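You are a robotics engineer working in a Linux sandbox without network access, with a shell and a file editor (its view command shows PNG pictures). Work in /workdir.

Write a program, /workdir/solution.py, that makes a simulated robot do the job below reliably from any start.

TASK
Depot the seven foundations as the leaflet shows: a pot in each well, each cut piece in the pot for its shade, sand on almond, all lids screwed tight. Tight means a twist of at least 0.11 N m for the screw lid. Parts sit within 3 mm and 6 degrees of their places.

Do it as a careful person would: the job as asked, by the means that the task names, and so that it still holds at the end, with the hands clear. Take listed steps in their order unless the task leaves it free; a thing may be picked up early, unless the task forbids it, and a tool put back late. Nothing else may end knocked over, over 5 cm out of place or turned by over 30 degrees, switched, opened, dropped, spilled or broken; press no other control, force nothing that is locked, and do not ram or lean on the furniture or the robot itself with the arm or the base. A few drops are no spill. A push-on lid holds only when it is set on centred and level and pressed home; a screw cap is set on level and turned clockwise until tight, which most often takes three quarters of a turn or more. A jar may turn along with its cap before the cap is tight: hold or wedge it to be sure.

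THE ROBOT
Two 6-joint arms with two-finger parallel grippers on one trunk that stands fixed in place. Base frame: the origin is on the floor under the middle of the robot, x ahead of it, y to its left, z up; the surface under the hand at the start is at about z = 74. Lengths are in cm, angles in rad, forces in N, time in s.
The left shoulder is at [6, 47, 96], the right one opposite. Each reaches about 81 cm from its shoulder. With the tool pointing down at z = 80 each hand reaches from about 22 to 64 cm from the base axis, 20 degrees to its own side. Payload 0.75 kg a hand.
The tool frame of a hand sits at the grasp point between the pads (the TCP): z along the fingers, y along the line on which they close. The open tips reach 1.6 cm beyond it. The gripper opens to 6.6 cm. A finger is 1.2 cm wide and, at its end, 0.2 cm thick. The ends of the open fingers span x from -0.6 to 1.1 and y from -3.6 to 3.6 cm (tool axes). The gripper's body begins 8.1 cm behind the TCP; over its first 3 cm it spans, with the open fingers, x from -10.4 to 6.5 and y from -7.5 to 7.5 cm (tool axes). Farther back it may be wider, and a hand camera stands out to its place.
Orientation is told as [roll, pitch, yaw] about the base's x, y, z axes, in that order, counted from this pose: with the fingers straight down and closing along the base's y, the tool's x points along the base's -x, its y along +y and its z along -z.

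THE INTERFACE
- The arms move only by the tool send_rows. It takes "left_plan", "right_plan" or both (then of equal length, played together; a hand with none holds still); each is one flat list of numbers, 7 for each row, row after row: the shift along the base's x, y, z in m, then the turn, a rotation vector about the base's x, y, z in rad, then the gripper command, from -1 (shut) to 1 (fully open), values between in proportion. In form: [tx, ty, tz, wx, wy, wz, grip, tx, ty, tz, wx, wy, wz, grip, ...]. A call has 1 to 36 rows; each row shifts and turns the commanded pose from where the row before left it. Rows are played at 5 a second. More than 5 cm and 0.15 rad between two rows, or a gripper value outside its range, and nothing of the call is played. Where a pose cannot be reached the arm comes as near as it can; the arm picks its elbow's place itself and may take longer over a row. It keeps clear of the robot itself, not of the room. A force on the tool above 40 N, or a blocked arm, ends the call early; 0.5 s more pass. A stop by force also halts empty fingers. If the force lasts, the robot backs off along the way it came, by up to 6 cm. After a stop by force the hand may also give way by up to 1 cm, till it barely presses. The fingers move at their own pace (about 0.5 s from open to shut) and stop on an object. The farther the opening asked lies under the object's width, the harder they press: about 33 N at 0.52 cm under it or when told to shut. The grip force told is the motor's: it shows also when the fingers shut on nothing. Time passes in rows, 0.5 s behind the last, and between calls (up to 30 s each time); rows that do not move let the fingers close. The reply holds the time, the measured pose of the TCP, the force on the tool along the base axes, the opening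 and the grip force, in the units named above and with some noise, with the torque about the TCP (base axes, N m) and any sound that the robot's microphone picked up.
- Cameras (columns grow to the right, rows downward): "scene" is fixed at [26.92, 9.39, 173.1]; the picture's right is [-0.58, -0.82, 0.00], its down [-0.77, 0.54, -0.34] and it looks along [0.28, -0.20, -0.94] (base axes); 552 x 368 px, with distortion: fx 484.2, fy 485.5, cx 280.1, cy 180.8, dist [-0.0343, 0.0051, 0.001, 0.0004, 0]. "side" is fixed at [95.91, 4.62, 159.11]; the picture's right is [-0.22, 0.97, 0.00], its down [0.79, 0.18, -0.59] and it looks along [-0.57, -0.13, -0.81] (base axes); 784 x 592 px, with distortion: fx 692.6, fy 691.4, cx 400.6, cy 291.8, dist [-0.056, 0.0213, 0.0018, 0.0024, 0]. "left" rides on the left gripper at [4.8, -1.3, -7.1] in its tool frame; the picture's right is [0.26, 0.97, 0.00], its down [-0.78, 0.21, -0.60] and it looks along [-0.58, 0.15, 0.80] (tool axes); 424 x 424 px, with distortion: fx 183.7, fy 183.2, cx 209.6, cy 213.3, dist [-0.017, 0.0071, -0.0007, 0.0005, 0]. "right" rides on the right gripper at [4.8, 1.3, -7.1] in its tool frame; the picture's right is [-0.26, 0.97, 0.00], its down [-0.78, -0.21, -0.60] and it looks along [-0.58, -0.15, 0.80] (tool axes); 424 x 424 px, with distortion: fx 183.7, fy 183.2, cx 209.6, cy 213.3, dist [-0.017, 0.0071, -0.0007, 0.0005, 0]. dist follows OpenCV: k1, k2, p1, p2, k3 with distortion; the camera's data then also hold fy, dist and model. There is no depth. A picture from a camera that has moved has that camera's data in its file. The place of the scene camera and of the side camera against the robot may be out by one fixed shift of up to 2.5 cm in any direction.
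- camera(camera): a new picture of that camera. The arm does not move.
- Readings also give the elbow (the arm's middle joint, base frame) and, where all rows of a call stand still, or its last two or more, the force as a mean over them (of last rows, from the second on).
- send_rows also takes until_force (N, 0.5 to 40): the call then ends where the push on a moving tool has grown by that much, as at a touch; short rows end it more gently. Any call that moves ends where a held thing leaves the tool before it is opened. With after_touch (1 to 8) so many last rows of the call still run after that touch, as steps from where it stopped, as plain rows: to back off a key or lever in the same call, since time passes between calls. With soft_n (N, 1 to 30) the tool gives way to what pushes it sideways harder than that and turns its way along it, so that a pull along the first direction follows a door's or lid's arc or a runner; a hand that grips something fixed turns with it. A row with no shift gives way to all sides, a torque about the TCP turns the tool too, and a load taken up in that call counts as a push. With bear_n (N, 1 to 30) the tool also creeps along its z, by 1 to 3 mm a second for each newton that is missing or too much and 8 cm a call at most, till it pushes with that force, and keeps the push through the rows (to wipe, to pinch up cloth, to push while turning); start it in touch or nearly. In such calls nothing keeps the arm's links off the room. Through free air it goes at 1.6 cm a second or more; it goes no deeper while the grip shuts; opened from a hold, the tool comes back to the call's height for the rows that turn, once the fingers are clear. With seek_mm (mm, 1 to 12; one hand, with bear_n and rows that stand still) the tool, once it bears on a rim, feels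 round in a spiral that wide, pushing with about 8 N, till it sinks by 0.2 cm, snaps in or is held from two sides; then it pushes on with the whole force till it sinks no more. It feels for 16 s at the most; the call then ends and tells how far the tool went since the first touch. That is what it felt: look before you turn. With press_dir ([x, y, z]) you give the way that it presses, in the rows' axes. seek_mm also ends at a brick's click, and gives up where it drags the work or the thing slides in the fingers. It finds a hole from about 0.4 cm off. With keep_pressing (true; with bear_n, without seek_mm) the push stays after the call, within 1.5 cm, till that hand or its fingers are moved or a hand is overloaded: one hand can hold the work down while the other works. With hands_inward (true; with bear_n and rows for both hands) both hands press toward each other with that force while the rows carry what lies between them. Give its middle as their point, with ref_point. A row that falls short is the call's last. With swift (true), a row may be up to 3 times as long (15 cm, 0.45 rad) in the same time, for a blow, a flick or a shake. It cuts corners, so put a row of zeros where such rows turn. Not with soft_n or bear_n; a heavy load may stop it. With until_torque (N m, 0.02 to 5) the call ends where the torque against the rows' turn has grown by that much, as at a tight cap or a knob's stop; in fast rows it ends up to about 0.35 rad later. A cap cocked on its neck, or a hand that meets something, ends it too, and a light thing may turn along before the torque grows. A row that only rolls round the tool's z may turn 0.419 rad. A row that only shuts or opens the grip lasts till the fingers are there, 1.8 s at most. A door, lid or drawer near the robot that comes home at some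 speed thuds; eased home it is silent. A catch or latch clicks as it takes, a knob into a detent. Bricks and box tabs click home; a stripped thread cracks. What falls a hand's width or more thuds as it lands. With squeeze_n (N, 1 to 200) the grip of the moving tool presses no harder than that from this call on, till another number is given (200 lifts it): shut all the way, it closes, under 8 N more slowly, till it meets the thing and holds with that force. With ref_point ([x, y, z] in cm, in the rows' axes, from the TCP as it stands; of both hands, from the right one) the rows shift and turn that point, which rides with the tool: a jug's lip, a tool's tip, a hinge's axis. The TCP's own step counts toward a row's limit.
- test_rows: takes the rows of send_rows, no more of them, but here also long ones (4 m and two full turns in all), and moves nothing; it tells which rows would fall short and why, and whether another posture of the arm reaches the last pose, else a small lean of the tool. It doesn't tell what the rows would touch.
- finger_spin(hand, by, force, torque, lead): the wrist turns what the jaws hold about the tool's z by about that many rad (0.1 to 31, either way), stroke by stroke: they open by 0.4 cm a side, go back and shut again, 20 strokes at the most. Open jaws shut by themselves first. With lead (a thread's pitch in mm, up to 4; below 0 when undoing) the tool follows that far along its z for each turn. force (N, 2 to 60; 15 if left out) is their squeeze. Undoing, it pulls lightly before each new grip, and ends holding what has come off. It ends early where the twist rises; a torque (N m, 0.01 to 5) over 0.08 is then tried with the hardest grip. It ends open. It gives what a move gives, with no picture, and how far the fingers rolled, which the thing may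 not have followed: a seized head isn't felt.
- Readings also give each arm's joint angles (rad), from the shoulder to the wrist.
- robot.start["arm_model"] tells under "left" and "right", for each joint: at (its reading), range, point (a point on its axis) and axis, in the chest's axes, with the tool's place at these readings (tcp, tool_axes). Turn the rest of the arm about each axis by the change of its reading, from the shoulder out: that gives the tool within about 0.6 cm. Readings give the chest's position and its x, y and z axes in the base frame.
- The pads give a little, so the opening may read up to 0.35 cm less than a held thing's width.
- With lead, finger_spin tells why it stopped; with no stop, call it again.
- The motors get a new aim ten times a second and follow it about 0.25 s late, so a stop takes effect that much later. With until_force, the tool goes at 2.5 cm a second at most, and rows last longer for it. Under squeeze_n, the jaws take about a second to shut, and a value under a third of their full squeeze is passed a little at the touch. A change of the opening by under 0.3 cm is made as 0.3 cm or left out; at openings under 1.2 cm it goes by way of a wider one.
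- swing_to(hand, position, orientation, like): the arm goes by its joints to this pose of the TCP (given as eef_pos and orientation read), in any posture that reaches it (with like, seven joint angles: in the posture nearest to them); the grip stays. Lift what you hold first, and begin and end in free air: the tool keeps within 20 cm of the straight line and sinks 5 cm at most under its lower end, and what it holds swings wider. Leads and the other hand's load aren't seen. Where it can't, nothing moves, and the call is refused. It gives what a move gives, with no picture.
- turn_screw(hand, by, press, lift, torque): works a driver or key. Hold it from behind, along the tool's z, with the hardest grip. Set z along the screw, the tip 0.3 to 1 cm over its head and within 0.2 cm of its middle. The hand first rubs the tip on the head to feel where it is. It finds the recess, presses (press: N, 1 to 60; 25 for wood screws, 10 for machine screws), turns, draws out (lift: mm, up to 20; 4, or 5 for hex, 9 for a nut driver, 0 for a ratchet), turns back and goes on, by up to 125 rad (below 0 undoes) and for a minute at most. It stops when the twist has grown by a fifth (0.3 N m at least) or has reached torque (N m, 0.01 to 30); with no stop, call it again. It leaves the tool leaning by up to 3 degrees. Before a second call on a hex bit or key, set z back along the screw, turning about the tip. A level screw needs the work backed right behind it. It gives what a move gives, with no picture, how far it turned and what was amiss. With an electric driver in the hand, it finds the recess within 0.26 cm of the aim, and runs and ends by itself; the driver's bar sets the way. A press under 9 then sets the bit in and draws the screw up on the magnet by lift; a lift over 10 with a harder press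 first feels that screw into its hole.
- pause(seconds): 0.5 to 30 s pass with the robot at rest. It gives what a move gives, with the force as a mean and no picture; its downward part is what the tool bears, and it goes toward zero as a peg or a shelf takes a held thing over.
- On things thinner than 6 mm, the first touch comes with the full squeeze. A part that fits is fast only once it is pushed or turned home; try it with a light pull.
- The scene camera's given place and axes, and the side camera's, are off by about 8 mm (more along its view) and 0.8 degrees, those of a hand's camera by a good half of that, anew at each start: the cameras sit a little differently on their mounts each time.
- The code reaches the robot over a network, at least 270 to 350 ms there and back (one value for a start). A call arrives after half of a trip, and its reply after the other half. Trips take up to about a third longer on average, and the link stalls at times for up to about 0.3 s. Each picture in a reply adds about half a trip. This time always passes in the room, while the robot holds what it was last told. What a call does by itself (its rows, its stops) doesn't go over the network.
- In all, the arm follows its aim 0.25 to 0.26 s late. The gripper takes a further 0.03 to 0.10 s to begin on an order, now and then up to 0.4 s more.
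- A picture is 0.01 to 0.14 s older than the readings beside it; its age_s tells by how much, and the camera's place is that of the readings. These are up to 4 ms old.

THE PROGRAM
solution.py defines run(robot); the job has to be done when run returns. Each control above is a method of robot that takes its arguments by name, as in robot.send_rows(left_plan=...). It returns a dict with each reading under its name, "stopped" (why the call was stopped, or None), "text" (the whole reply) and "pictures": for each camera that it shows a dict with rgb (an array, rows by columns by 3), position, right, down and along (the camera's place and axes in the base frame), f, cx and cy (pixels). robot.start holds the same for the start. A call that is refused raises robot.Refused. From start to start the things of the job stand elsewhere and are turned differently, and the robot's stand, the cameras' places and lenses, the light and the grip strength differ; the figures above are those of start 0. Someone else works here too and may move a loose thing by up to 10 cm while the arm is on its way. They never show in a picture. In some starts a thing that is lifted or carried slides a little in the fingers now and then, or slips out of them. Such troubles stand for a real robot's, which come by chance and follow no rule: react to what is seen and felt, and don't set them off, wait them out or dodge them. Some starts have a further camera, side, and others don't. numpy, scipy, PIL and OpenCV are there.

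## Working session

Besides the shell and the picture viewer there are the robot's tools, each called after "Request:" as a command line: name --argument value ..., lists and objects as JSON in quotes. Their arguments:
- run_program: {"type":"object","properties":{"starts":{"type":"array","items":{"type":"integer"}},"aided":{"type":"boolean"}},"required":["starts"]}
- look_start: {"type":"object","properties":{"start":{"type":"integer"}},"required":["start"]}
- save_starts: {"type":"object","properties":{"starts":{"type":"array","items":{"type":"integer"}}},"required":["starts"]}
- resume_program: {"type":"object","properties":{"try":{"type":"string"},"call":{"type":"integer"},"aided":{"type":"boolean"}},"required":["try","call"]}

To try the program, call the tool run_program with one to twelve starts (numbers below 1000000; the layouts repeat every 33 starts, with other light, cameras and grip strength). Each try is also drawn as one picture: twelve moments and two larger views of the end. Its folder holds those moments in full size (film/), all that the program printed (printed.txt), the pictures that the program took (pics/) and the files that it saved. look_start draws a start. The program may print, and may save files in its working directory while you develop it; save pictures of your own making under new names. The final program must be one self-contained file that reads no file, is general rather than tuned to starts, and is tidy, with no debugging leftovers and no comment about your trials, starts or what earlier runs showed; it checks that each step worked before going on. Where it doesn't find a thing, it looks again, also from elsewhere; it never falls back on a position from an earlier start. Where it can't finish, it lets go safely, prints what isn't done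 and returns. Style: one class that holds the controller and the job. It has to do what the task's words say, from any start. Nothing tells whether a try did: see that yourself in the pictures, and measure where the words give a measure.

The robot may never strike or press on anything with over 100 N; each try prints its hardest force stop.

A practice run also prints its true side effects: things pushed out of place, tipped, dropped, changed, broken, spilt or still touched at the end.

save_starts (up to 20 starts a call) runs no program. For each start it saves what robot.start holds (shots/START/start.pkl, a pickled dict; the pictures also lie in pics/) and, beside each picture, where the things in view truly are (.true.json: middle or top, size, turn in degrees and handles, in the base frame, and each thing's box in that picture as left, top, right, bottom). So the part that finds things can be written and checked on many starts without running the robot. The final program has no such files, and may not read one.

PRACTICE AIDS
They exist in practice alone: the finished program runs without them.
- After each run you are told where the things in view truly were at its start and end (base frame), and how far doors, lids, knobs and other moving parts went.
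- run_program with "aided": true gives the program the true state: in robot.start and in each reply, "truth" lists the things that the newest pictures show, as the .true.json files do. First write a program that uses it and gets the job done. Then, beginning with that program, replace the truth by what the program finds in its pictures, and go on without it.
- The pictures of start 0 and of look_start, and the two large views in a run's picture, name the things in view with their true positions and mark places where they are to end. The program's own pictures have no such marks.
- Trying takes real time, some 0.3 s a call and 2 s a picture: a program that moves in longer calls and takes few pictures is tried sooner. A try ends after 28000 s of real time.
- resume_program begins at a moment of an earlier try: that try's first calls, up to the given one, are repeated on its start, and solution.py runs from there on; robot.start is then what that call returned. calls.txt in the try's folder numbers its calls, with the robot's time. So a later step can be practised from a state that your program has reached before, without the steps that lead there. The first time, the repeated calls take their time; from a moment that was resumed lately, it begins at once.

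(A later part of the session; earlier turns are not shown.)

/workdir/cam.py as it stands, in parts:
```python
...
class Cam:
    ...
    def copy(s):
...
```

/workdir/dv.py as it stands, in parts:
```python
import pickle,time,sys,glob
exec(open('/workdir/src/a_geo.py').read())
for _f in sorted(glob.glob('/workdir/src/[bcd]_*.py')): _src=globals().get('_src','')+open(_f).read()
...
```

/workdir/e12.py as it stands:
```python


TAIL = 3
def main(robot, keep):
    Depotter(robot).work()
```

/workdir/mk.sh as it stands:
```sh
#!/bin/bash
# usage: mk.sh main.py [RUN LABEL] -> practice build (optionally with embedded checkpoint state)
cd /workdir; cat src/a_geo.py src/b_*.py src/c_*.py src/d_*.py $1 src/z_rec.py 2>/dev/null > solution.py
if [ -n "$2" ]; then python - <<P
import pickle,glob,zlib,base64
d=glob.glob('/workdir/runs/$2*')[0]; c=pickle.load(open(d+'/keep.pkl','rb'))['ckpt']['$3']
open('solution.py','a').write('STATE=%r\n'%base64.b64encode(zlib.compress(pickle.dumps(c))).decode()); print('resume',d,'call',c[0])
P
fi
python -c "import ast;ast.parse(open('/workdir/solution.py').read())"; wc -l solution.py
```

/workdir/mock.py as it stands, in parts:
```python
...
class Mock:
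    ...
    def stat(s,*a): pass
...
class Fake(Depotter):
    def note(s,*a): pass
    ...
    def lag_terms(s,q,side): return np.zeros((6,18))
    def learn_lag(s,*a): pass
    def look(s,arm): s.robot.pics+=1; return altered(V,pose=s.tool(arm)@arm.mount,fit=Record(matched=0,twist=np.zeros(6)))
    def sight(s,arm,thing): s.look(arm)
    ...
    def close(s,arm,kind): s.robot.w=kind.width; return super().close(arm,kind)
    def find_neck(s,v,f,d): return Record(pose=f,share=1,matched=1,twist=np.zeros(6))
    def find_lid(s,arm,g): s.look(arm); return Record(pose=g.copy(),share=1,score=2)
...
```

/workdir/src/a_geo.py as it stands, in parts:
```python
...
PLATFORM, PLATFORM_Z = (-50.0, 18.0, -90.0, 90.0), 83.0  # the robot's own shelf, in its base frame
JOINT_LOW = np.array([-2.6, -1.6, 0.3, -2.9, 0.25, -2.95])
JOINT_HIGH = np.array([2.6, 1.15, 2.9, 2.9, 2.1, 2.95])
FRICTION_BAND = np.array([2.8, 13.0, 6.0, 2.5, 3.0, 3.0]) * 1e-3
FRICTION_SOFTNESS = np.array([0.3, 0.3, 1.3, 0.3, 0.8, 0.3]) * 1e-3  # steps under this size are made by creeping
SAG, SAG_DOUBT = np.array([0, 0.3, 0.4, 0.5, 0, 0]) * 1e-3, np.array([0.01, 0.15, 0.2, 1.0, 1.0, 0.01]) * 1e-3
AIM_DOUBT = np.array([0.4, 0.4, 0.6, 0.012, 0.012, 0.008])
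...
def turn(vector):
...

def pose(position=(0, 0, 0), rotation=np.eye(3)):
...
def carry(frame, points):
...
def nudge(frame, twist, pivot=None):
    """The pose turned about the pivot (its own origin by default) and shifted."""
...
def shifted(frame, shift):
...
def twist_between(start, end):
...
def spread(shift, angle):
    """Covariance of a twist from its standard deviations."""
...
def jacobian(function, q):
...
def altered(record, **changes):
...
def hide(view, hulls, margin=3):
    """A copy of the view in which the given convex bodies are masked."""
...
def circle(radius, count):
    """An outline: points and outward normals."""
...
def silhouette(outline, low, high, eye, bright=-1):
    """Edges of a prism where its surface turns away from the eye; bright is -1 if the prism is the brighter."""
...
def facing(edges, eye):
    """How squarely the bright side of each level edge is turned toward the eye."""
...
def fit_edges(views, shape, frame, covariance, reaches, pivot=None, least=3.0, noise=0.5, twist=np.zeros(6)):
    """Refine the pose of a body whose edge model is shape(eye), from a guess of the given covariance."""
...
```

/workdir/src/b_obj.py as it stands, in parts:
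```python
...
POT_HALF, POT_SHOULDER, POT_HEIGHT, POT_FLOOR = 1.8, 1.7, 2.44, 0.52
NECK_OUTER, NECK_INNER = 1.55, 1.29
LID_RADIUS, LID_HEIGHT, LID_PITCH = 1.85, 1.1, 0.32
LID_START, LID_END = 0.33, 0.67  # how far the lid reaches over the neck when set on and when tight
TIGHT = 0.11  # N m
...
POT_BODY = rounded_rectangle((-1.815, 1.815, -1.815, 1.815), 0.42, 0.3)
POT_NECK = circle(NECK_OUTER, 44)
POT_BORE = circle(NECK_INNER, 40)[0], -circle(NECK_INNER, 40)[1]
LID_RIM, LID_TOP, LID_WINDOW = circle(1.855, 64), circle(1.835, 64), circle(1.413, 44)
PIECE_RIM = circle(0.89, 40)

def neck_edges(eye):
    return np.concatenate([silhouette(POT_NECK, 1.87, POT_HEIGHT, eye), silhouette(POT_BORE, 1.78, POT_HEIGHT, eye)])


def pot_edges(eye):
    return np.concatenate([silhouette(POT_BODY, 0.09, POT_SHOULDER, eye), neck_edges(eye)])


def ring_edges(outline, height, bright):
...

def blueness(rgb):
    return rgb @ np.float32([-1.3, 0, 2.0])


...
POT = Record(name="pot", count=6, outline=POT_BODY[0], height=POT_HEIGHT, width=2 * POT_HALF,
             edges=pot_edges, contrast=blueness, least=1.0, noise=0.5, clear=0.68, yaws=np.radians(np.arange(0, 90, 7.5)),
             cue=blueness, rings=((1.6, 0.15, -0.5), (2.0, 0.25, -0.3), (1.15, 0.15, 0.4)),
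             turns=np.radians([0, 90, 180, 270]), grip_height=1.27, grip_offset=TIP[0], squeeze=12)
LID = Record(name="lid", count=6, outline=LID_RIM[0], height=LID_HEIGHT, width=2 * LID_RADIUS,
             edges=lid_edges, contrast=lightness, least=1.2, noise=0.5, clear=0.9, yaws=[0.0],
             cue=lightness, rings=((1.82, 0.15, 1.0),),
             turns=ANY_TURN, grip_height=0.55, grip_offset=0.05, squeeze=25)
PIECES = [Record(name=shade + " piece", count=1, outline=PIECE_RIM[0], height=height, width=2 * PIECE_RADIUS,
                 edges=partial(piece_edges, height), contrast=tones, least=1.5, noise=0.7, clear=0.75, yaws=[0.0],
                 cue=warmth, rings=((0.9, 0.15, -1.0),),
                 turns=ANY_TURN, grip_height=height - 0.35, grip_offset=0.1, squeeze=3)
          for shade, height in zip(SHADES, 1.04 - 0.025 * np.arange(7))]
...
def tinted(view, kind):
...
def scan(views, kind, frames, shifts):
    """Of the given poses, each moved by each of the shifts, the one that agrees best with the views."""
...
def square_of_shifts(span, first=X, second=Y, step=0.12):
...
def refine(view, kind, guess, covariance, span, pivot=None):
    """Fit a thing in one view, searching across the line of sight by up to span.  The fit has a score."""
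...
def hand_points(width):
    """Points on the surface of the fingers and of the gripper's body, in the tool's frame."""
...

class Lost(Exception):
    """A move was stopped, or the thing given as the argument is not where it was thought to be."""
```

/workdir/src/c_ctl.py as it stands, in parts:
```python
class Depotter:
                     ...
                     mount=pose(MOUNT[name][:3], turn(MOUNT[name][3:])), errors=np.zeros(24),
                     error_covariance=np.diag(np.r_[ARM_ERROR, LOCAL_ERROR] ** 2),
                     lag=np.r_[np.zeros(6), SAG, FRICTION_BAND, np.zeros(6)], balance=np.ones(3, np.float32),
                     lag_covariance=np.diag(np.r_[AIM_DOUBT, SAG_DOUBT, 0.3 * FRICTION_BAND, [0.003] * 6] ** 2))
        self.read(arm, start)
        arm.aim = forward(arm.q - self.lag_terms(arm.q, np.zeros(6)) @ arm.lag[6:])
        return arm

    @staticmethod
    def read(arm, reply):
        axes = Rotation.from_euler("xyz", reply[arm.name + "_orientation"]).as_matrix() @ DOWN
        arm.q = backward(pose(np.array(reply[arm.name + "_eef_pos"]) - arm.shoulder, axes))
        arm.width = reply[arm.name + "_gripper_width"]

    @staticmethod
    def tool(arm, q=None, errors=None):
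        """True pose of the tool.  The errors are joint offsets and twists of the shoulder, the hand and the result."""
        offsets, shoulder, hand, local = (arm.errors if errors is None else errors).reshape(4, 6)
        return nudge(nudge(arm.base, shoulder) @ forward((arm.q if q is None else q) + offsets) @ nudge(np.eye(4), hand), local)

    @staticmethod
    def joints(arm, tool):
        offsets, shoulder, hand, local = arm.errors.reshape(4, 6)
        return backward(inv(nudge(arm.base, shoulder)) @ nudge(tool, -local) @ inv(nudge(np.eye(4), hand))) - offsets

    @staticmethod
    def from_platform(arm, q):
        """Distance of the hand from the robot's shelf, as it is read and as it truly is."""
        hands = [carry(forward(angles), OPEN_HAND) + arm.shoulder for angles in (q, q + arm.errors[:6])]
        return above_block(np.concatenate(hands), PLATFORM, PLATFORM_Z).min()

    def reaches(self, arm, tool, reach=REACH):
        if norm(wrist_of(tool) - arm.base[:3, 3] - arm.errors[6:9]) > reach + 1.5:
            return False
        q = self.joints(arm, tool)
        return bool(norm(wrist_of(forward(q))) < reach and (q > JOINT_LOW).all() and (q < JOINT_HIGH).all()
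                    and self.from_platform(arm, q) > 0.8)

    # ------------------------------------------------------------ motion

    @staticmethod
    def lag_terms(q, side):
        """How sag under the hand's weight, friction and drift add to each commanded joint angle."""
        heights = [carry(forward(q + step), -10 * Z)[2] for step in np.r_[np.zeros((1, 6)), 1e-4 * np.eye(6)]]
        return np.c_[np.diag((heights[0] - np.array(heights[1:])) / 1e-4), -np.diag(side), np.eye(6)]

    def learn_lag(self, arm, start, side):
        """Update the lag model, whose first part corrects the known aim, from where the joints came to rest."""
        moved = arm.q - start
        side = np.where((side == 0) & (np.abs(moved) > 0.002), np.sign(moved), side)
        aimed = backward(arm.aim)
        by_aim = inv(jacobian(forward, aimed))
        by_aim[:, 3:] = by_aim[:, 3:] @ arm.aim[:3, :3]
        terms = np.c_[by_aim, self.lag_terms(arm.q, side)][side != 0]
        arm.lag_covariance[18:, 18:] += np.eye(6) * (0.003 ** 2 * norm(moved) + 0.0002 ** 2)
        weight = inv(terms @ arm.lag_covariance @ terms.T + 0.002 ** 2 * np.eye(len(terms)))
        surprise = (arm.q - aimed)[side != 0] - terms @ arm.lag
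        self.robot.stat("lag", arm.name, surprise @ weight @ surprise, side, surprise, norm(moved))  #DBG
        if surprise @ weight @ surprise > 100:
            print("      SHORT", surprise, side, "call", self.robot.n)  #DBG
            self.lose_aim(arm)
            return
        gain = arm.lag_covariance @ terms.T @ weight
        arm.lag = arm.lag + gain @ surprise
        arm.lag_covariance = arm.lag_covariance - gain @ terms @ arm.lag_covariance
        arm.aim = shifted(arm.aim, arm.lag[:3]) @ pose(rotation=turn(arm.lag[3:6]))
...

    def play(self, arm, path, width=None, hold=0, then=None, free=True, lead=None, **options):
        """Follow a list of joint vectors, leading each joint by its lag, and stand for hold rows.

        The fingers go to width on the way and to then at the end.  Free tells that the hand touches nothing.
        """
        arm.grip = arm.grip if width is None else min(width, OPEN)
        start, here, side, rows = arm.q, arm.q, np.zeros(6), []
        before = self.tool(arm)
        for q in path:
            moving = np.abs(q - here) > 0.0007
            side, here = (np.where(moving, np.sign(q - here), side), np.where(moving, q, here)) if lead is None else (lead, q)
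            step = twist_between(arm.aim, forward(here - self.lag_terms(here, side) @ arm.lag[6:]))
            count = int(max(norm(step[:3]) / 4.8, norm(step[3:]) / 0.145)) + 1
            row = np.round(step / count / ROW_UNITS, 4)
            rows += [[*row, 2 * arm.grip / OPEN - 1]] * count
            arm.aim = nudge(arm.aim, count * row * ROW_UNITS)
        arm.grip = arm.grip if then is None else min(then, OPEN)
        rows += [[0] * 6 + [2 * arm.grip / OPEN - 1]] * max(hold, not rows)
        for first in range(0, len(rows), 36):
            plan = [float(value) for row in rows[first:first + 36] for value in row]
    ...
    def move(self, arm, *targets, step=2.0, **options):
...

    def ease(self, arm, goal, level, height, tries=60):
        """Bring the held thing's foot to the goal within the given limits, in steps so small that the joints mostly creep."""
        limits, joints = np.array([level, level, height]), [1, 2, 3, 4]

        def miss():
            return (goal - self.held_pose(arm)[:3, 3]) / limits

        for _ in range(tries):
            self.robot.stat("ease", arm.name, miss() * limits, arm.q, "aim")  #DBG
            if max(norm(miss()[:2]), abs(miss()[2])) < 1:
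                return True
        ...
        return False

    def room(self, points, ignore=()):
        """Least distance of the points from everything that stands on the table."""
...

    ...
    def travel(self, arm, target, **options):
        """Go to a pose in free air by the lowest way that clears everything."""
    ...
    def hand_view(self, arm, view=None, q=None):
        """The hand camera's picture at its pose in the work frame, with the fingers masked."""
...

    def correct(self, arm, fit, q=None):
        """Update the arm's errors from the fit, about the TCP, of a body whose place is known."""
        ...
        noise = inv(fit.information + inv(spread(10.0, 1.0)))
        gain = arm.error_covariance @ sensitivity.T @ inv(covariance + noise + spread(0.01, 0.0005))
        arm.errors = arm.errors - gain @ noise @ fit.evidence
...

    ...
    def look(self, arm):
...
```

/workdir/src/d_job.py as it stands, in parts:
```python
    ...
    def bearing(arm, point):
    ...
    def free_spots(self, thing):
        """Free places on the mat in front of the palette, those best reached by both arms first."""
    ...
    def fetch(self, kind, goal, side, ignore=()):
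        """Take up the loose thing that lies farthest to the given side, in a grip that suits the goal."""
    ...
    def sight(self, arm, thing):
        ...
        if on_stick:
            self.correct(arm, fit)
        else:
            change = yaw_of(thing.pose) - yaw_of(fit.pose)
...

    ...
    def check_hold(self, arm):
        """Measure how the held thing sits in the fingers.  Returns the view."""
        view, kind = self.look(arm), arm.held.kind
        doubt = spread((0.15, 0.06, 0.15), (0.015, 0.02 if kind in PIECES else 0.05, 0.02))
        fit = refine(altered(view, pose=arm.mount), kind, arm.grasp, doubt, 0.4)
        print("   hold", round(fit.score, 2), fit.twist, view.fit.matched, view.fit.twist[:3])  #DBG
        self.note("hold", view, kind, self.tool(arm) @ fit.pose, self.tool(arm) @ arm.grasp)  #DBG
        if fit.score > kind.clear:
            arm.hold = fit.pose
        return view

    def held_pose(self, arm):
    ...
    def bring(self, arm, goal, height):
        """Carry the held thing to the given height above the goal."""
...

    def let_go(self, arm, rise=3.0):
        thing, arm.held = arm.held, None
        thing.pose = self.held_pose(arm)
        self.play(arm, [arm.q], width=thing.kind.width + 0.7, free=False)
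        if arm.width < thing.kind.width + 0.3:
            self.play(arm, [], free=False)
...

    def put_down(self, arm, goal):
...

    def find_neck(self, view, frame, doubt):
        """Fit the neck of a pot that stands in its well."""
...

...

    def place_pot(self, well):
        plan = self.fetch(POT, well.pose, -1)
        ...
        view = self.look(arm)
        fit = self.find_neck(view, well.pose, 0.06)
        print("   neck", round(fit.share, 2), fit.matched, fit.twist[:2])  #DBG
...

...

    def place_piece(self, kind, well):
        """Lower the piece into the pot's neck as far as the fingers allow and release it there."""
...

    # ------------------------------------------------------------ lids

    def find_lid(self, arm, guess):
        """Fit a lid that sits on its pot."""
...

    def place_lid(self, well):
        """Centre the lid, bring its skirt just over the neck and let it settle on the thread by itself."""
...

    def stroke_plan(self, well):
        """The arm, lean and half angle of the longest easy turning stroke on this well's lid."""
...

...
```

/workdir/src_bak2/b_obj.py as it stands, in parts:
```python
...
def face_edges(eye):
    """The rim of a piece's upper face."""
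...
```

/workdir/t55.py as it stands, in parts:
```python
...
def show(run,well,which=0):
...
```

```bash
cd /workdir
cat > ed.py <<'E'
A,B,C,D=('src/a_geo.py','src/b_obj.py','src/c_ctl.py','src/d_job.py')
def sub(f,a,b):
    s=open(f).read(); assert s.count(a)==1,(f,s.count(a),a); open(f,'w').write(s.replace(a,b))
def between(f,a,b,new):
    s=open(f).read(); i=s.index(a); j=s.index(b,i+1) if b else len(s); open(f,'w').write(s[:i]+new+s[j:])
E
python - <<'E'
from ed import *
sub(A,'FRICTION_SOFTNESS = np.array([0.3, 0.3, 1.3, 0.3, 0.8, 0.3]) * 1e-3  # steps under this size are made by creeping\n','')
sub(A,'0.25, -2.95])','0.25, -2.82])'); sub(A,'2.1, 2.95])','2.1, 2.82])')
sub(C,'then=None, free=True, lead=None, **options):','then=None, free=True, lead=True, **options):')
sub(C,'''            side, here = (np.where(moving, np.sign(q - here), side), np.where(moving, q, here)) if lead is None else (lead, q)
''','''            side, here = (np.where(moving, np.sign(q - here), side), np.where(moving, q, here)) if lead else (side, q)
''')
between(C,'    def ease(','    def room(','''    def ease(self, arm, goal, level, height, check=None, tries=70):
        """Let the joints creep till the held thing's foot is at the goal, sinking only while it is well centred.

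        The wrist centres it and the shoulder, pushed a little harder each time, sets its height.  Once it is
        there, check may measure anew.  Returns the joints at which the arm then rests, or None.
        """
        rest, push = arm.q.copy(), 0.0

        def miss():
            return goal - self.held_pose(arm)[:3, 3]

        def arrived():
            return norm(miss()[:2]) < level and abs(miss()[2]) < height

        for count in range(tries):
            self.robot.stat("ease", arm.name, miss(), arm.q, push)  #DBG
            if arrived() and check and count >= 8:
                check()
            if arrived() and count >= (8 if check else 2):
                return rest
            if norm(miss()) > 1:
                break
            effect = jacobian(lambda q: self.tool(arm, q) @ arm.hold, arm.q)
            step, sink = np.linalg.solve(effect[:2, 3:5], miss()[:2]), miss()[2] / effect[2, 1]
            wanted = abs(miss()[2]) > height / 2 and (miss()[2] > 0 or norm(miss()[:2]) < max(1.3 * level, -miss()[2] - 0.2))
            if wanted:
                push = np.sign(sink) * (max(np.sign(sink) * push, 0.6 * arm.lag[13]) + 0.0002 + 0.12 * abs(sink))
            rest[3:5] += 0.25 * step
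            self.play(arm, [rest + np.r_[0, push if wanted else push / 2, 0, 0.6 * step, 0]], free=False, lead=False)
            push, rest[1] = push - (arm.q[1] - rest[1]), arm.q[1]
        return None

''')
sub(C,'''    def correct(self, arm, fit, q=None):''','''    def correct(self, arm, fit, q=None, slack=spread(0.01, 0.0005)):''')
sub(C,'noise + spread(0.01, 0.0005))','noise + slack)')
between(B,'def neck_edges','def pot_edges','''def neck_edges(eye):
    """The far top and the near foot of the neck, and the near top and the far foot of its bore."""
    rings = ((1.53, 2.46, -1, -1), (1.535, 1.89, -1, 1), (1.28, 2.48, 1, 1), (1.315, 1.77, 1, -1))
    edges = [(ring_edges(circle(radius, 44), height, bright), bright * near) for radius, height, bright, near in rings]
    return np.concatenate([ring[side * facing(ring, eye) > 0] for ring, side in edges])


''')
sub(B,'''silhouette(POT_BODY, 0.09, POT_SHOULDER, eye), neck_edges(eye)])''','''silhouette(POT_BODY, 0.09, POT_SHOULDER, eye), neck_edges(eye)])''')
sub(B,'''POT_NECK = circle(NECK_OUTER, 44)
POT_BORE = circle(NECK_INNER, 40)[0], -circle(NECK_INNER, 40)[1]
''','')
sub(B,'NECK_OUTER, NECK_INNER = 1.55, 1.29\n','')
sub(B,'''def blueness(''','''def face_edges(height, eye):
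    """The part of a piece's top edge behind which its side does not show."""
    edges = ring_edges(PIECE_RIM, height - 0.03, 1)
    return edges[facing(edges, eye) < 0.1]


def blueness(''')
sub(D,'            self.correct(arm, fit)\n','            self.correct(arm, fit, slack=LANDMARK_SLACK)\n')
sub(B,'''class Lost(''','''LANDMARK_SLACK = spread((0.01, 0.01, 0.5), 0.05)  # a piece seen from above tells little of height and tilt


class Lost(''')
sub(D,'''        doubt = spread((0.15, 0.06, 0.15), (0.015, 0.02 if kind in PIECES else 0.05, 0.02))
        fit = refine(altered(view, pose=arm.mount), kind, arm.grasp, doubt, 0.4)
        print("   hold", round(fit.score, 2), fit.twist, view.fit.matched, view.fit.twist[:3])  #DBG
        self.note("hold", view, kind, self.tool(arm) @ fit.pose, self.tool(arm) @ arm.grasp)  #DBG
        if fit.score > kind.clear:
            arm.hold = fit.pose
        return view
''','''        grasp = self.tool(arm) @ arm.grasp
        doubt = spread(0.15, 0.03) if kind is POT else spread((0.15, 0.15, 0.005), 0.002)
        fit = refine(view, kind, grasp, doubt, 0.4)
        print("   hold", round(fit.score, 2), fit.twist, view.fit.matched, view.fit.twist[:3])  #DBG
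        self.note("hold", view, kind, fit.pose, grasp)  #DBG
        if fit.score > kind.clear:
            arm.hold = inv(self.tool(arm)) @ fit.pose
        return view
''')
sub(D,'''    def let_go(self, arm, rise=3.0):''','''    def let_go(self, arm, rest=None, rise=3.0):''')
sub(D,'''        self.play(arm, [arm.q], width=thing.kind.width + 0.7, free=False)
''','''        self.play(arm, [arm.q if rest is None else rest], width=thing.kind.width + 0.7, free=False, lead=False)
''')
between(D,'    def find_neck(','    def place_pot(','''    @staticmethod
    def find_neck(views, frame):
        """Fit the neck of a pot that stands in its well."""
        return fit_edges([tinted(view, POT) for view in views], neck_edges, frame, spread((0.06, 0.06, 0.03), 0.003), (2, 1.5, 1.5), least=1.0)

''')
sub(D,'fit = self.find_neck(view, well.pose, 0.06)','fit = self.find_neck([view], well.pose)')
between(D,'    def place_piece(','    # ------------------------------------------------------------ lids','''    @staticmethod
    def find_face(views, kind, frame, pivot=None):
        """Fit the top of a piece that lies in its pot."""
        face = altered(kind, edges=partial(face_edges, kind.height))
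        views = [tinted(view, kind) for view in views]
        start = scan(views, face, [frame], square_of_shifts(0.42, step=0.06))
        return fit_edges(views, face.edges, frame, spread((0.3, 0.3, 0.02), 0.003), (2.5, 2, 1.5, 1.5), pivot, kind.least, kind.noise,
                         np.r_[(start - frame)[:3, 3], 0, 0, 0])

    def examine(self, arm, well, piece):
        """Measure the pot's neck and the piece in it from above and from both sides.  Returns the piece's fit."""
        above, views = self.tool(arm), [self.look(arm)]
        back = -3 * turn(self.bearing(arm, above[:3, 3]) * Z) @ X
        for swing in np.array([5.5, -5.5]) / norm((above - arm.base)[:2, 3]):
            self.travel(arm, nudge(above, np.r_[back, swing * Z], arm.base[:3, 3]))
            views.append(self.look(arm))
        neck = self.find_neck(views, well.pose)
        well.pot.pose = pose((*neck.pose[:2, 3], well.pose[2, 3]))
        seat = shifted(well.pot.pose, (POT_FLOOR + sum(other.kind.height for other in well.pieces if other is not piece)) * Z)
        fit = self.find_face(views, piece.kind, seat)
        piece.pose = pose((*fit.pose[:2, 3], seat[2, 3]))
        print("   piece", piece.kind.name, round(fit.share, 2), fit.twist[:3], "pot", round(neck.share, 2), neck.twist[:3])  #DBG
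        for view in views: self.note("examine", view, piece.kind, piece.pose, well.pot.pose)  #DBG
        return fit

    def place_piece(self, kind, well):
        """Lower the piece into the pot's neck as far as the fingers allow and release it there."""
        rim = well.pose[2, 3] + POT_HEIGHT
        plan = self.fetch(kind, shifted(well.pose, (POT_HEIGHT - 0.2) * Z), 0, [well.pot, *well.pieces])
        if not plan:
            return False
        arm, piece = plan.arm, plan.thing
        self.bring(arm, shifted(plan.goal, 0.2 * Z), 1.6)
        for height in (0.7, 0.0):
            self.check_hold(arm)
            goal = pose((*well.pot.pose[:2, 3], rim), plan.goal[:3, :3])
            tool = goal @ inv(arm.hold)
            tool = shifted(tool, (rim + 0.25 + height - carry(tool, hand_points(kind.width))[:, 2].min()) * Z)
            self.move(arm, tool, step=0.7, hold=2)
        n = self.robot.n  #DBG
        rest = self.ease(arm, (tool @ arm.hold)[:3, 3], 0.05, 0.15, tries=25)
        self.note("drop", self.hand_view(arm), kind, self.held_pose(arm), goal)  #DBG
        print("   at", twist_between(goal, self.held_pose(arm)), "tries", self.robot.n - n - 1, "call", self.robot.n)  #DBG
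        self.let_go(arm, rest)
        self.examine(arm, well, piece)
        piece.loose = False
        well.pieces.append(piece)
        return True

''')
between(D,'    def place_lid(','    def stroke_plan(','''    def sight_through_lid(self, arm, well):
        """Measure the held lid and, as a landmark, the piece that shows through its window."""
        view, piece = self.check_hold(arm), well.pieces[-1]
        window = hide(altered(view, hidden=0 * view.hidden), [carry(self.held_pose(arm), LID_WINDOW[0] * 0.9 + LID_HEIGHT * Z)], 0)
        fit = self.find_face([altered(view, hidden=1 - window.hidden)], piece.kind, piece.pose, self.tool(arm)[:3, 3])
        print("   under", round(fit.share, 2), fit.matched, fit.twist[:2])  #DBG
        if fit.matched > 12:
            self.correct(arm, fit, slack=LANDMARK_SLACK)

    def place_lid(self, well):
        """Centre the lid, bring its skirt just over the neck and let it settle on the thread by itself."""
        rim = shifted(well.pose, POT_HEIGHT * Z)
        plan = self.fetch(LID, shifted(rim, -LID_START * Z), 1, [well.pot, *well.pieces])
        if not plan:
            return False
        arm, lid = plan.arm, plan.thing
        top = pose((*well.pot.pose[:2, 3], rim[2, 3]), plan.goal[:3, :3])
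        self.bring(arm, top, 1.6)
        self.check_hold(arm)
        self.move(arm, shifted(top, 0.8 * Z) @ inv(arm.hold), step=0.7, hold=2)
        self.move(arm, shifted(top, 0.25 * Z) @ inv(arm.hold), step=0.7, hold=2)
        self.sight_through_lid(arm, well)
        n = self.robot.n  #DBG
        rest = self.ease(arm, top[:3, 3] - 0.1 * Z, 0.035, 0.05, partial(self.sight_through_lid, arm, well))
        print("   hover", twist_between(top, self.held_pose(arm)), "tries", self.robot.n - n, "call", self.robot.n)  #DBG
        self.note("hover", self.hand_view(arm), LID, self.held_pose(arm), top)  #DBG
        if rest is None:
            self.move(arm, shifted(self.tool(arm), 2.0 * Z), hold=2)
            self.put_down(arm, pose(self.free_spots(lid)[0], plan.goal[:3, :3]))
            return False
        self.let_go(arm, rest, 2.0)
        fit = self.find_lid(arm, shifted(top, -LID_START * Z))
        print("   rest", round(fit.score, 2), twist_between(top, fit.pose)[:5])  #DBG
        if fit.score < LID.clear:
            raise Lost(lid)
        lid.pose, lid.loose, well.lid = pose((*fit.pose[:2, 3], top[2, 3] - LID_START)), False, lid
        return True

''')
sub(B,'LID_START, LID_END = 0.33, 0.67','LID_START, LID_END = 0.38, 0.68')
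E
python - <<'E'
s=open('/workdir/mock.py').read()
s=s.replace("    def find_neck(s,v,f,d):","    def find_face(s,v,k,f,p=None): return Record(pose=f,share=1,matched=1,twist=np.zeros(6))\n    def sight_through_lid(s,arm,well): s.look(arm)\n    def find_neck(s,v,f):").replace("    def learn_lag(s,*a): pass","    def learn_lag(s,*a): pass\n    def ease(s,arm,goal,*a,**k): s.move(arm,shifted(s.tool(arm),goal-s.held_pose(arm)[:3,3])); return arm.q")
open('/workdir/mock.py','w').write(s)
E
python mock.py 34 55 2>&1 | grep -E "pick [^p]|relay|LIMIT|CLOSE|####|Error|line|\[\(" | cut -c1-110 | head -60
```

```text
#### start 34 [48.  -5.5  0. ]
pick cocoa piece left -28 [ 9.6 15.  81.1] call 74
pick chestnut piece left -28 [ 9.6 10.  81.1] call 86
pick amber piece right -34 [ 9.6  5.  81.1] call 101
pick toffee piece right -28 [ 9.6  0.  81.1] call 117
pick honey piece right -28 [ 9.6 -5.  81.1] call 130
pick almond piece right -28 [  9.6 -10.   81.1] call 144
pick sand piece right -28 [  9.6 -15.   81.1] call 157
pick lid left -34 [-9.5 -9.1 74.8] call 171
pick lid left -37 [-19.3 -13.9  74. ] call 207
pick lid right -28 [  1.1 -22.6  74.8] call 249
CLOSE 0.12 [  1.82 -23.01  76.82] move pick
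pick lid right -28 [ -4.8 -24.2  74.9] call 292
relay [-12.3   6.   74.8] -28.0
pick lid right 3 [ 11.9 -27.4  74.9] call 326
pick lid right -28 [-12.3   6.   74.8] call 336
pick lid right -28 [  1.3 -31.7  73.9] call 369
CLOSE 0.14 [  2.14 -31.56  75.93] move pick
[(True, 1, True, True), (True, 1, True, True), (True, 1, True, True), (True, 1, True, True), (True, 1, True, T
#### calls 404 pics 104 s 876.4 cpu 30
#### start 55 [ 53.  -15.5   0. ]
relay [-12.3  15.   74.8] None
relay [-8.7 19.5 74.8] None
pick chestnut piece right -34 [ 9.6 10.  81.1] call 81
pick amber piece right -28 [ 9.6  5.  81.1] call 93
pick toffee piece right -28 [ 9.6  0.  81.1] call 105
pick honey piece right -28 [ 9.6 -5.  81.1] call 120
pick almond piece right -28 [  9.6 -10.   81.1] call 133
pick sand piece right -28 [  9.6 -15.   81.1] call 146
pick lid right -28 [-10.7   2.8  74.8] call 159
relay [-12.3  13.5  74.8] -28.0
pick lid right 6 [-15.9 -21.6  74.4] call 201
pick lid right -28 [-12.3  13.5  74.8] call 211
pick lid right -28 [  0.9 -22.7  74.8] call 246
CLOSE -0.0 [  1.71 -22.9   76.74] move pick
pick lid right -28 [ -4.8 -24.2  74.9] call 281
pick lid right -28 [ 13.3 -31.9  73.9] call 314
[(False, 0, False, False), (True, 1, True, True), (True, 1, True, True), (True, 1, True, True), (True, 1, True
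#### calls 351 pics 94 s 759.9 cpu 31
```

```bash
cd /workdir; ./mk.sh e12.py
```

```text
1552 solution.py
```

Request:
run_program --starts '[104,108,110,113]' --aided true

```text
start 104: the program ran to its end; ended at 2308 s after 1272 calls; force stops 0; side effects: none; picture: runs/029_start104/film.png
truly, at the start (base frame, cm): square pot middle [29.4, 14.8, 75.2], turned 28.0 degrees; square pot middle [65.0, 21.5, 75.2], turned -38.0 degrees; square pot middle [45.6, 23.5, 75.2], turned 85.0 degrees; square pot middle [49.8, 15.2, 76.0], turned 129.0 degrees; square pot middle [30.8, -2.0, 75.6], turned 40.0 degrees; square pot middle [43.7, 16.2, 76.0], turned -18.0 degrees; cut cocoa piece middle [57.6, 4.5, 81.6], turned -90.0 degrees; cut chestnut piece middle [57.6, -0.5, 81.5], turned -90.0 degrees; cut amber piece middle [57.6, -5.5, 81.5], turned -90.0 degrees; cut toffee piece middle [57.6, -10.5, 81.5], turned -90.0 degrees; cut honey piece middle [57.6, -15.5, 81.5], turned -90.0 degrees; cut almond piece middle [57.6, -20.5, 81.5], turned -90.0 degrees; cut sand piece middle [57.6, -25.5, 81.5], turned -90.0 degrees; screw lid middle [49.0, -48.2, 74.5], turned -155.0 degrees; screw lid middle [48.7, -38.3, 75.3], turned 88.0 degrees; screw lid middle [43.2, -34.8, 75.3], turned -90.0 degrees
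truly, at the end (base frame, cm): square pot middle [48.0, -19.9, 76.4], turned -2.0 degrees; square pot middle [48.1, -0.9, 76.4], turned -92.0 degrees; square pot middle [48.1, 5.3, 76.4], turned -92.0 degrees; square pot middle [48.1, -13.5, 76.4], turned 89.0 degrees; square pot middle [48.0, -26.2, 76.4], turned -2.0 degrees; square pot middle [48.1, -7.2, 76.4], turned -2.0 degrees; cut cocoa piece middle [48.1, 5.2, 76.2], turned -94.0 degrees; cut chestnut piece middle [48.1, -0.9, 76.2], turned -85.0 degrees; cut amber piece middle [48.1, -7.2, 76.2], turned -122.0 degrees; cut toffee piece middle [48.3, -13.5, 76.2], turned 157.0 degrees; cut honey piece middle [47.9, -20.0, 76.2], turned 145.0 degrees; cut almond piece middle [48.0, -26.0, 76.2], turned 67.0 degrees; cut sand piece middle [48.0, -25.9, 77.1], turned 98.0 degrees; screw lid middle [48.0, -26.2, 77.5], turned -65.0 degrees; screw lid middle [48.0, -19.9, 77.5], turned 178.0 degrees; screw lid middle [48.1, -13.5, 77.5], turned 169.0 degrees
   screwed 1.47 -0.03 0.26898532945980175 call 1271
[(True, 1, True, True), (True, 1, True, True), (True, 1, True, True), (True, 1, True, True), (True, 1, True, True), (True, 2, True, True)]

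start 108: the program ran to its end; ended at 1651 s after 967 calls; force stops 0; side effects: none; picture: runs/029_start108/film.png
truly, at the start (base frame, cm): square pot middle [51.9, 32.3, 75.2], turned -78.0 degrees; square pot middle [47.1, 21.3, 76.0], turned 69.0 degrees; square pot middle [67.2, 19.6, 75.2], turned -50.0 degrees; square pot middle [37.1, 3.0, 76.0], turned 126.0 degrees; square pot middle [31.2, 15.5, 75.7], turned -126.0 degrees; square pot middle [32.6, 27.2, 75.2], turned -39.0 degrees; cut cocoa piece middle [57.6, 9.5, 81.6], turned -90.0 degrees; cut chestnut piece middle [57.6, 4.5, 81.5], turned -90.0 degrees; cut amber piece middle [57.6, -0.5, 81.5], turned -90.0 degrees; cut toffee piece middle [57.6, -5.5, 81.5], turned -90.0 degrees; cut honey piece middle [57.6, -10.5, 81.5], turned -90.0 degrees; cut almond piece middle [57.6, -15.5, 81.5], turned -90.0 degrees; cut sand piece middle [57.6, -20.5, 81.5], turned -90.0 degrees; screw lid middle [46.9, -40.0, 74.5], turned 69.0 degrees; screw lid middle [50.0, -29.8, 75.3], turned -90.0 degrees; screw lid middle [43.2, -29.8, 75.3], turned -90.0 degrees
truly, at the end (base frame, cm): square pot middle [48.0, 4.0, 76.4], turned -92.0 degrees; square pot middle [48.0, -8.6, 76.4], turned -92.0 degrees; square pot middle [67.2, 19.6, 75.2], turned -50.0 degrees; square pot middle [48.0, -21.2, 76.4], turned 88.0 degrees; square pot middle [48.0, -14.9, 76.4], turned -92.0 degrees; square pot middle [48.0, -2.3, 76.4], turned -2.0 degrees; cut cocoa piece middle [57.6, 9.5, 81.6], turned -90.0 degrees; cut chestnut piece middle [48.0, 4.0, 76.2], turned -99.0 degrees; cut amber piece middle [48.1, -2.3, 76.2], turned -83.0 degrees; cut toffee piece middle [47.9, -8.5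, 76.2], turned -83.0 degrees; cut honey piece middle [48.0, -14.9, 76.2], turned 138.0 degrees; cut almond piece middle [47.9, -21.1, 76.2], turned 78.0 degrees; cut sand piece middle [47.9, -21.1, 77.1], turned 48.0 degrees; screw lid middle [46.9, -40.0, 74.5], turned 69.0 degrees; screw lid middle [48.0, -21.2, 77.5], turned -132.0 degrees; screw lid middle [48.0, -14.9, 77.5], turned 170.0 degrees
   screwed 1.55 -0.1 0.24011504441857393 call 966
[(False, 0, False, False), (True, 1, True, True), (True, 1, True, True), (True, 1, True, True), (True, 1, True, True), (True, 2, True, True)]

start 110: the program ran to its end; ended at 1816 s after 1026 calls; force stops 0; side effects: none; picture: runs/029_start110/film.png
truly, at the start (base frame, cm): square pot middle [28.7, 12.7, 75.2], turned -92.0 degrees; square pot middle [30.4, 18.3, 75.2], turned -2.0 degrees; square pot middle [43.2, 24.1, 75.7], turned -110.0 degrees; square pot middle [55.4, 19.6, 76.0], turned 133.0 degrees; square pot middle [42.3, 31.9, 75.2], turned -152.0 degrees; square pot middle [30.2, -21.1, 75.2], turned 89.0 degrees; cut cocoa piece middle [57.6, 9.5, 81.6], turned -90.0 degrees; cut chestnut piece middle [57.6, 4.5, 81.5], turned -90.0 degrees; cut amber piece middle [57.6, -0.5, 81.5], turned -90.0 degrees; cut toffee piece middle [57.6, -5.5, 81.5], turned -90.0 degrees; cut honey piece middle [57.6, -10.5, 81.5], turned -90.0 degrees; cut almond piece middle [57.6, -15.5, 81.5], turned -90.0 degrees; cut sand piece middle [57.6, -20.5, 81.5], turned -90.0 degrees; screw lid middle [58.6, -38.9, 74.5], turned -2.0 degrees; screw lid middle [50.0, -29.8, 75.3], turned -90.0 degrees; screw lid middle [43.2, -28.0, 75.3], turned 170.0 degrees
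truly, at the end (base frame, cm): square pot middle [48.1, -14.9, 76.4], turned 178.0 degrees; square pot middle [48.1, -8.5, 76.4], turned 88.0 degrees; square pot middle [53.2, 2.0, 76.6], turned 0.0 degrees; square pot middle [48.1, -2.3, 76.4], turned 88.0 degrees; square pot middle [48.1, 10.4, 76.4], turned -92.0 degrees; square pot middle [48.1, -21.2, 76.4], turned -2.0 degrees; cut cocoa piece middle [48.0, 10.4, 76.2], turned 19.0 degrees; cut chestnut piece middle [53.0, 2.0, 76.2], turned 92.0 degrees; cut amber piece middle [48.4, -2.1, 76.2], turned -52.0 degrees; cut toffee piece middle [48.1, -8.6, 76.2], turned -92.0 degrees; cut honey piece middle [48.3, -14.9, 76.2], turned 176.0 degrees; cut almond piece middle [48.1, -21.2, 76.2], turned 78.0 degrees; cut sand piece middle [48.0, -21.3, 77.1], turned 52.0 degrees; screw lid middle [48.1, -21.2, 77.5], turned 16.0 degrees; screw lid middle [48.1, -8.5, 77.5], turned 139.0 degrees; screw lid middle [54.3, 2.0, 76.7], turned -89.0 degrees
   screwed 1.56 0.01 0.4808987011015613 call 1025
[(True, 1, True, True), (True, 1, True, False), (True, 1, True, True), (True, 1, True, True), (True, 1, True, True), (True, 2, True, True)]

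start 113: the program ran to its end; ended at 1694 s after 975 calls; force stops 0; side effects: none; picture: runs/029_start113/film.png
truly, at the start (base frame, cm): square pot middle [52.8, 30.4, 75.2], turned -110.0 degrees; square pot middle [62.3, 29.1, 75.2], turned 169.0 degrees; square pot middle [43.7, 34.7, 75.2], turned -22.0 degrees; square pot middle [29.3, 21.1, 75.2], turned -105.0 degrees; square pot middle [44.1, 27.5, 75.2], turned -64.0 degrees; square pot middle [35.8, 9.7, 76.0], turned 31.0 degrees; cut cocoa piece middle [57.6, 9.5, 81.6], turned -90.0 degrees; cut chestnut piece middle [57.6, 4.5, 81.5], turned -90.0 degrees; cut amber piece middle [57.6, -0.5, 81.5], turned -90.0 degrees; cut toffee piece middle [57.6, -5.5, 81.5], turned -90.0 degrees; cut honey piece middle [57.6, -10.5, 81.5], turned -90.0 degrees; cut almond piece middle [57.6, -15.5, 81.5], turned -90.0 degrees; cut sand piece middle [57.6, -20.5, 81.5], turned -90.0 degrees; screw lid middle [51.4, -39.6, 74.5], turned 48.0 degrees; screw lid middle [49.3, -31.5, 75.3], turned 26.0 degrees; screw lid middle [43.2, -29.8, 75.3], turned -90.0 degrees
truly, at the end (base frame, cm): square pot middle [48.1, 4.0, 76.4], turned 179.0 degrees; square pot middle [48.1, -2.3, 76.4], turned 88.0 degrees; square pot middle [48.1, 10.3, 76.4], turned 0.0 degrees; square pot middle [48.0, -8.6, 76.4], turned 178.0 degrees; square pot middle [48.0, -14.9, 76.4], turned -92.0 degrees; square pot middle [48.0, -21.2, 76.4], turned -2.0 degrees; cut cocoa piece middle [48.3, 10.2, 76.2], turned 18.0 degrees; cut chestnut piece middle [48.2, 4.1, 76.2], turned -122.0 degrees; cut amber piece middle [48.2, -2.2, 76.2], turned -66.0 degrees; cut toffee piece middle [48.1, -8.6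, 76.2], turned -75.0 degrees; cut honey piece middle [47.9, -14.9, 76.2], turned 168.0 degrees; cut almond piece middle [48.1, -21.1, 76.2], turned 77.0 degrees; cut sand piece middle [48.0, -21.1, 77.1], turned 56.0 degrees; screw lid middle [48.0, -21.2, 77.5], turned -4.0 degrees; screw lid middle [48.0, -14.9, 77.5], turned -147.0 degrees; screw lid middle [48.0, -8.6, 77.5], turned 98.0 degrees
   screwed 1.5 -0.15 0.430169461555862 call 974
[(True, 1, True, True), (True, 1, True, True), (True, 1, True, True), (True, 1, True, True), (True, 1, True, True), (True, 2, True, True)]
```

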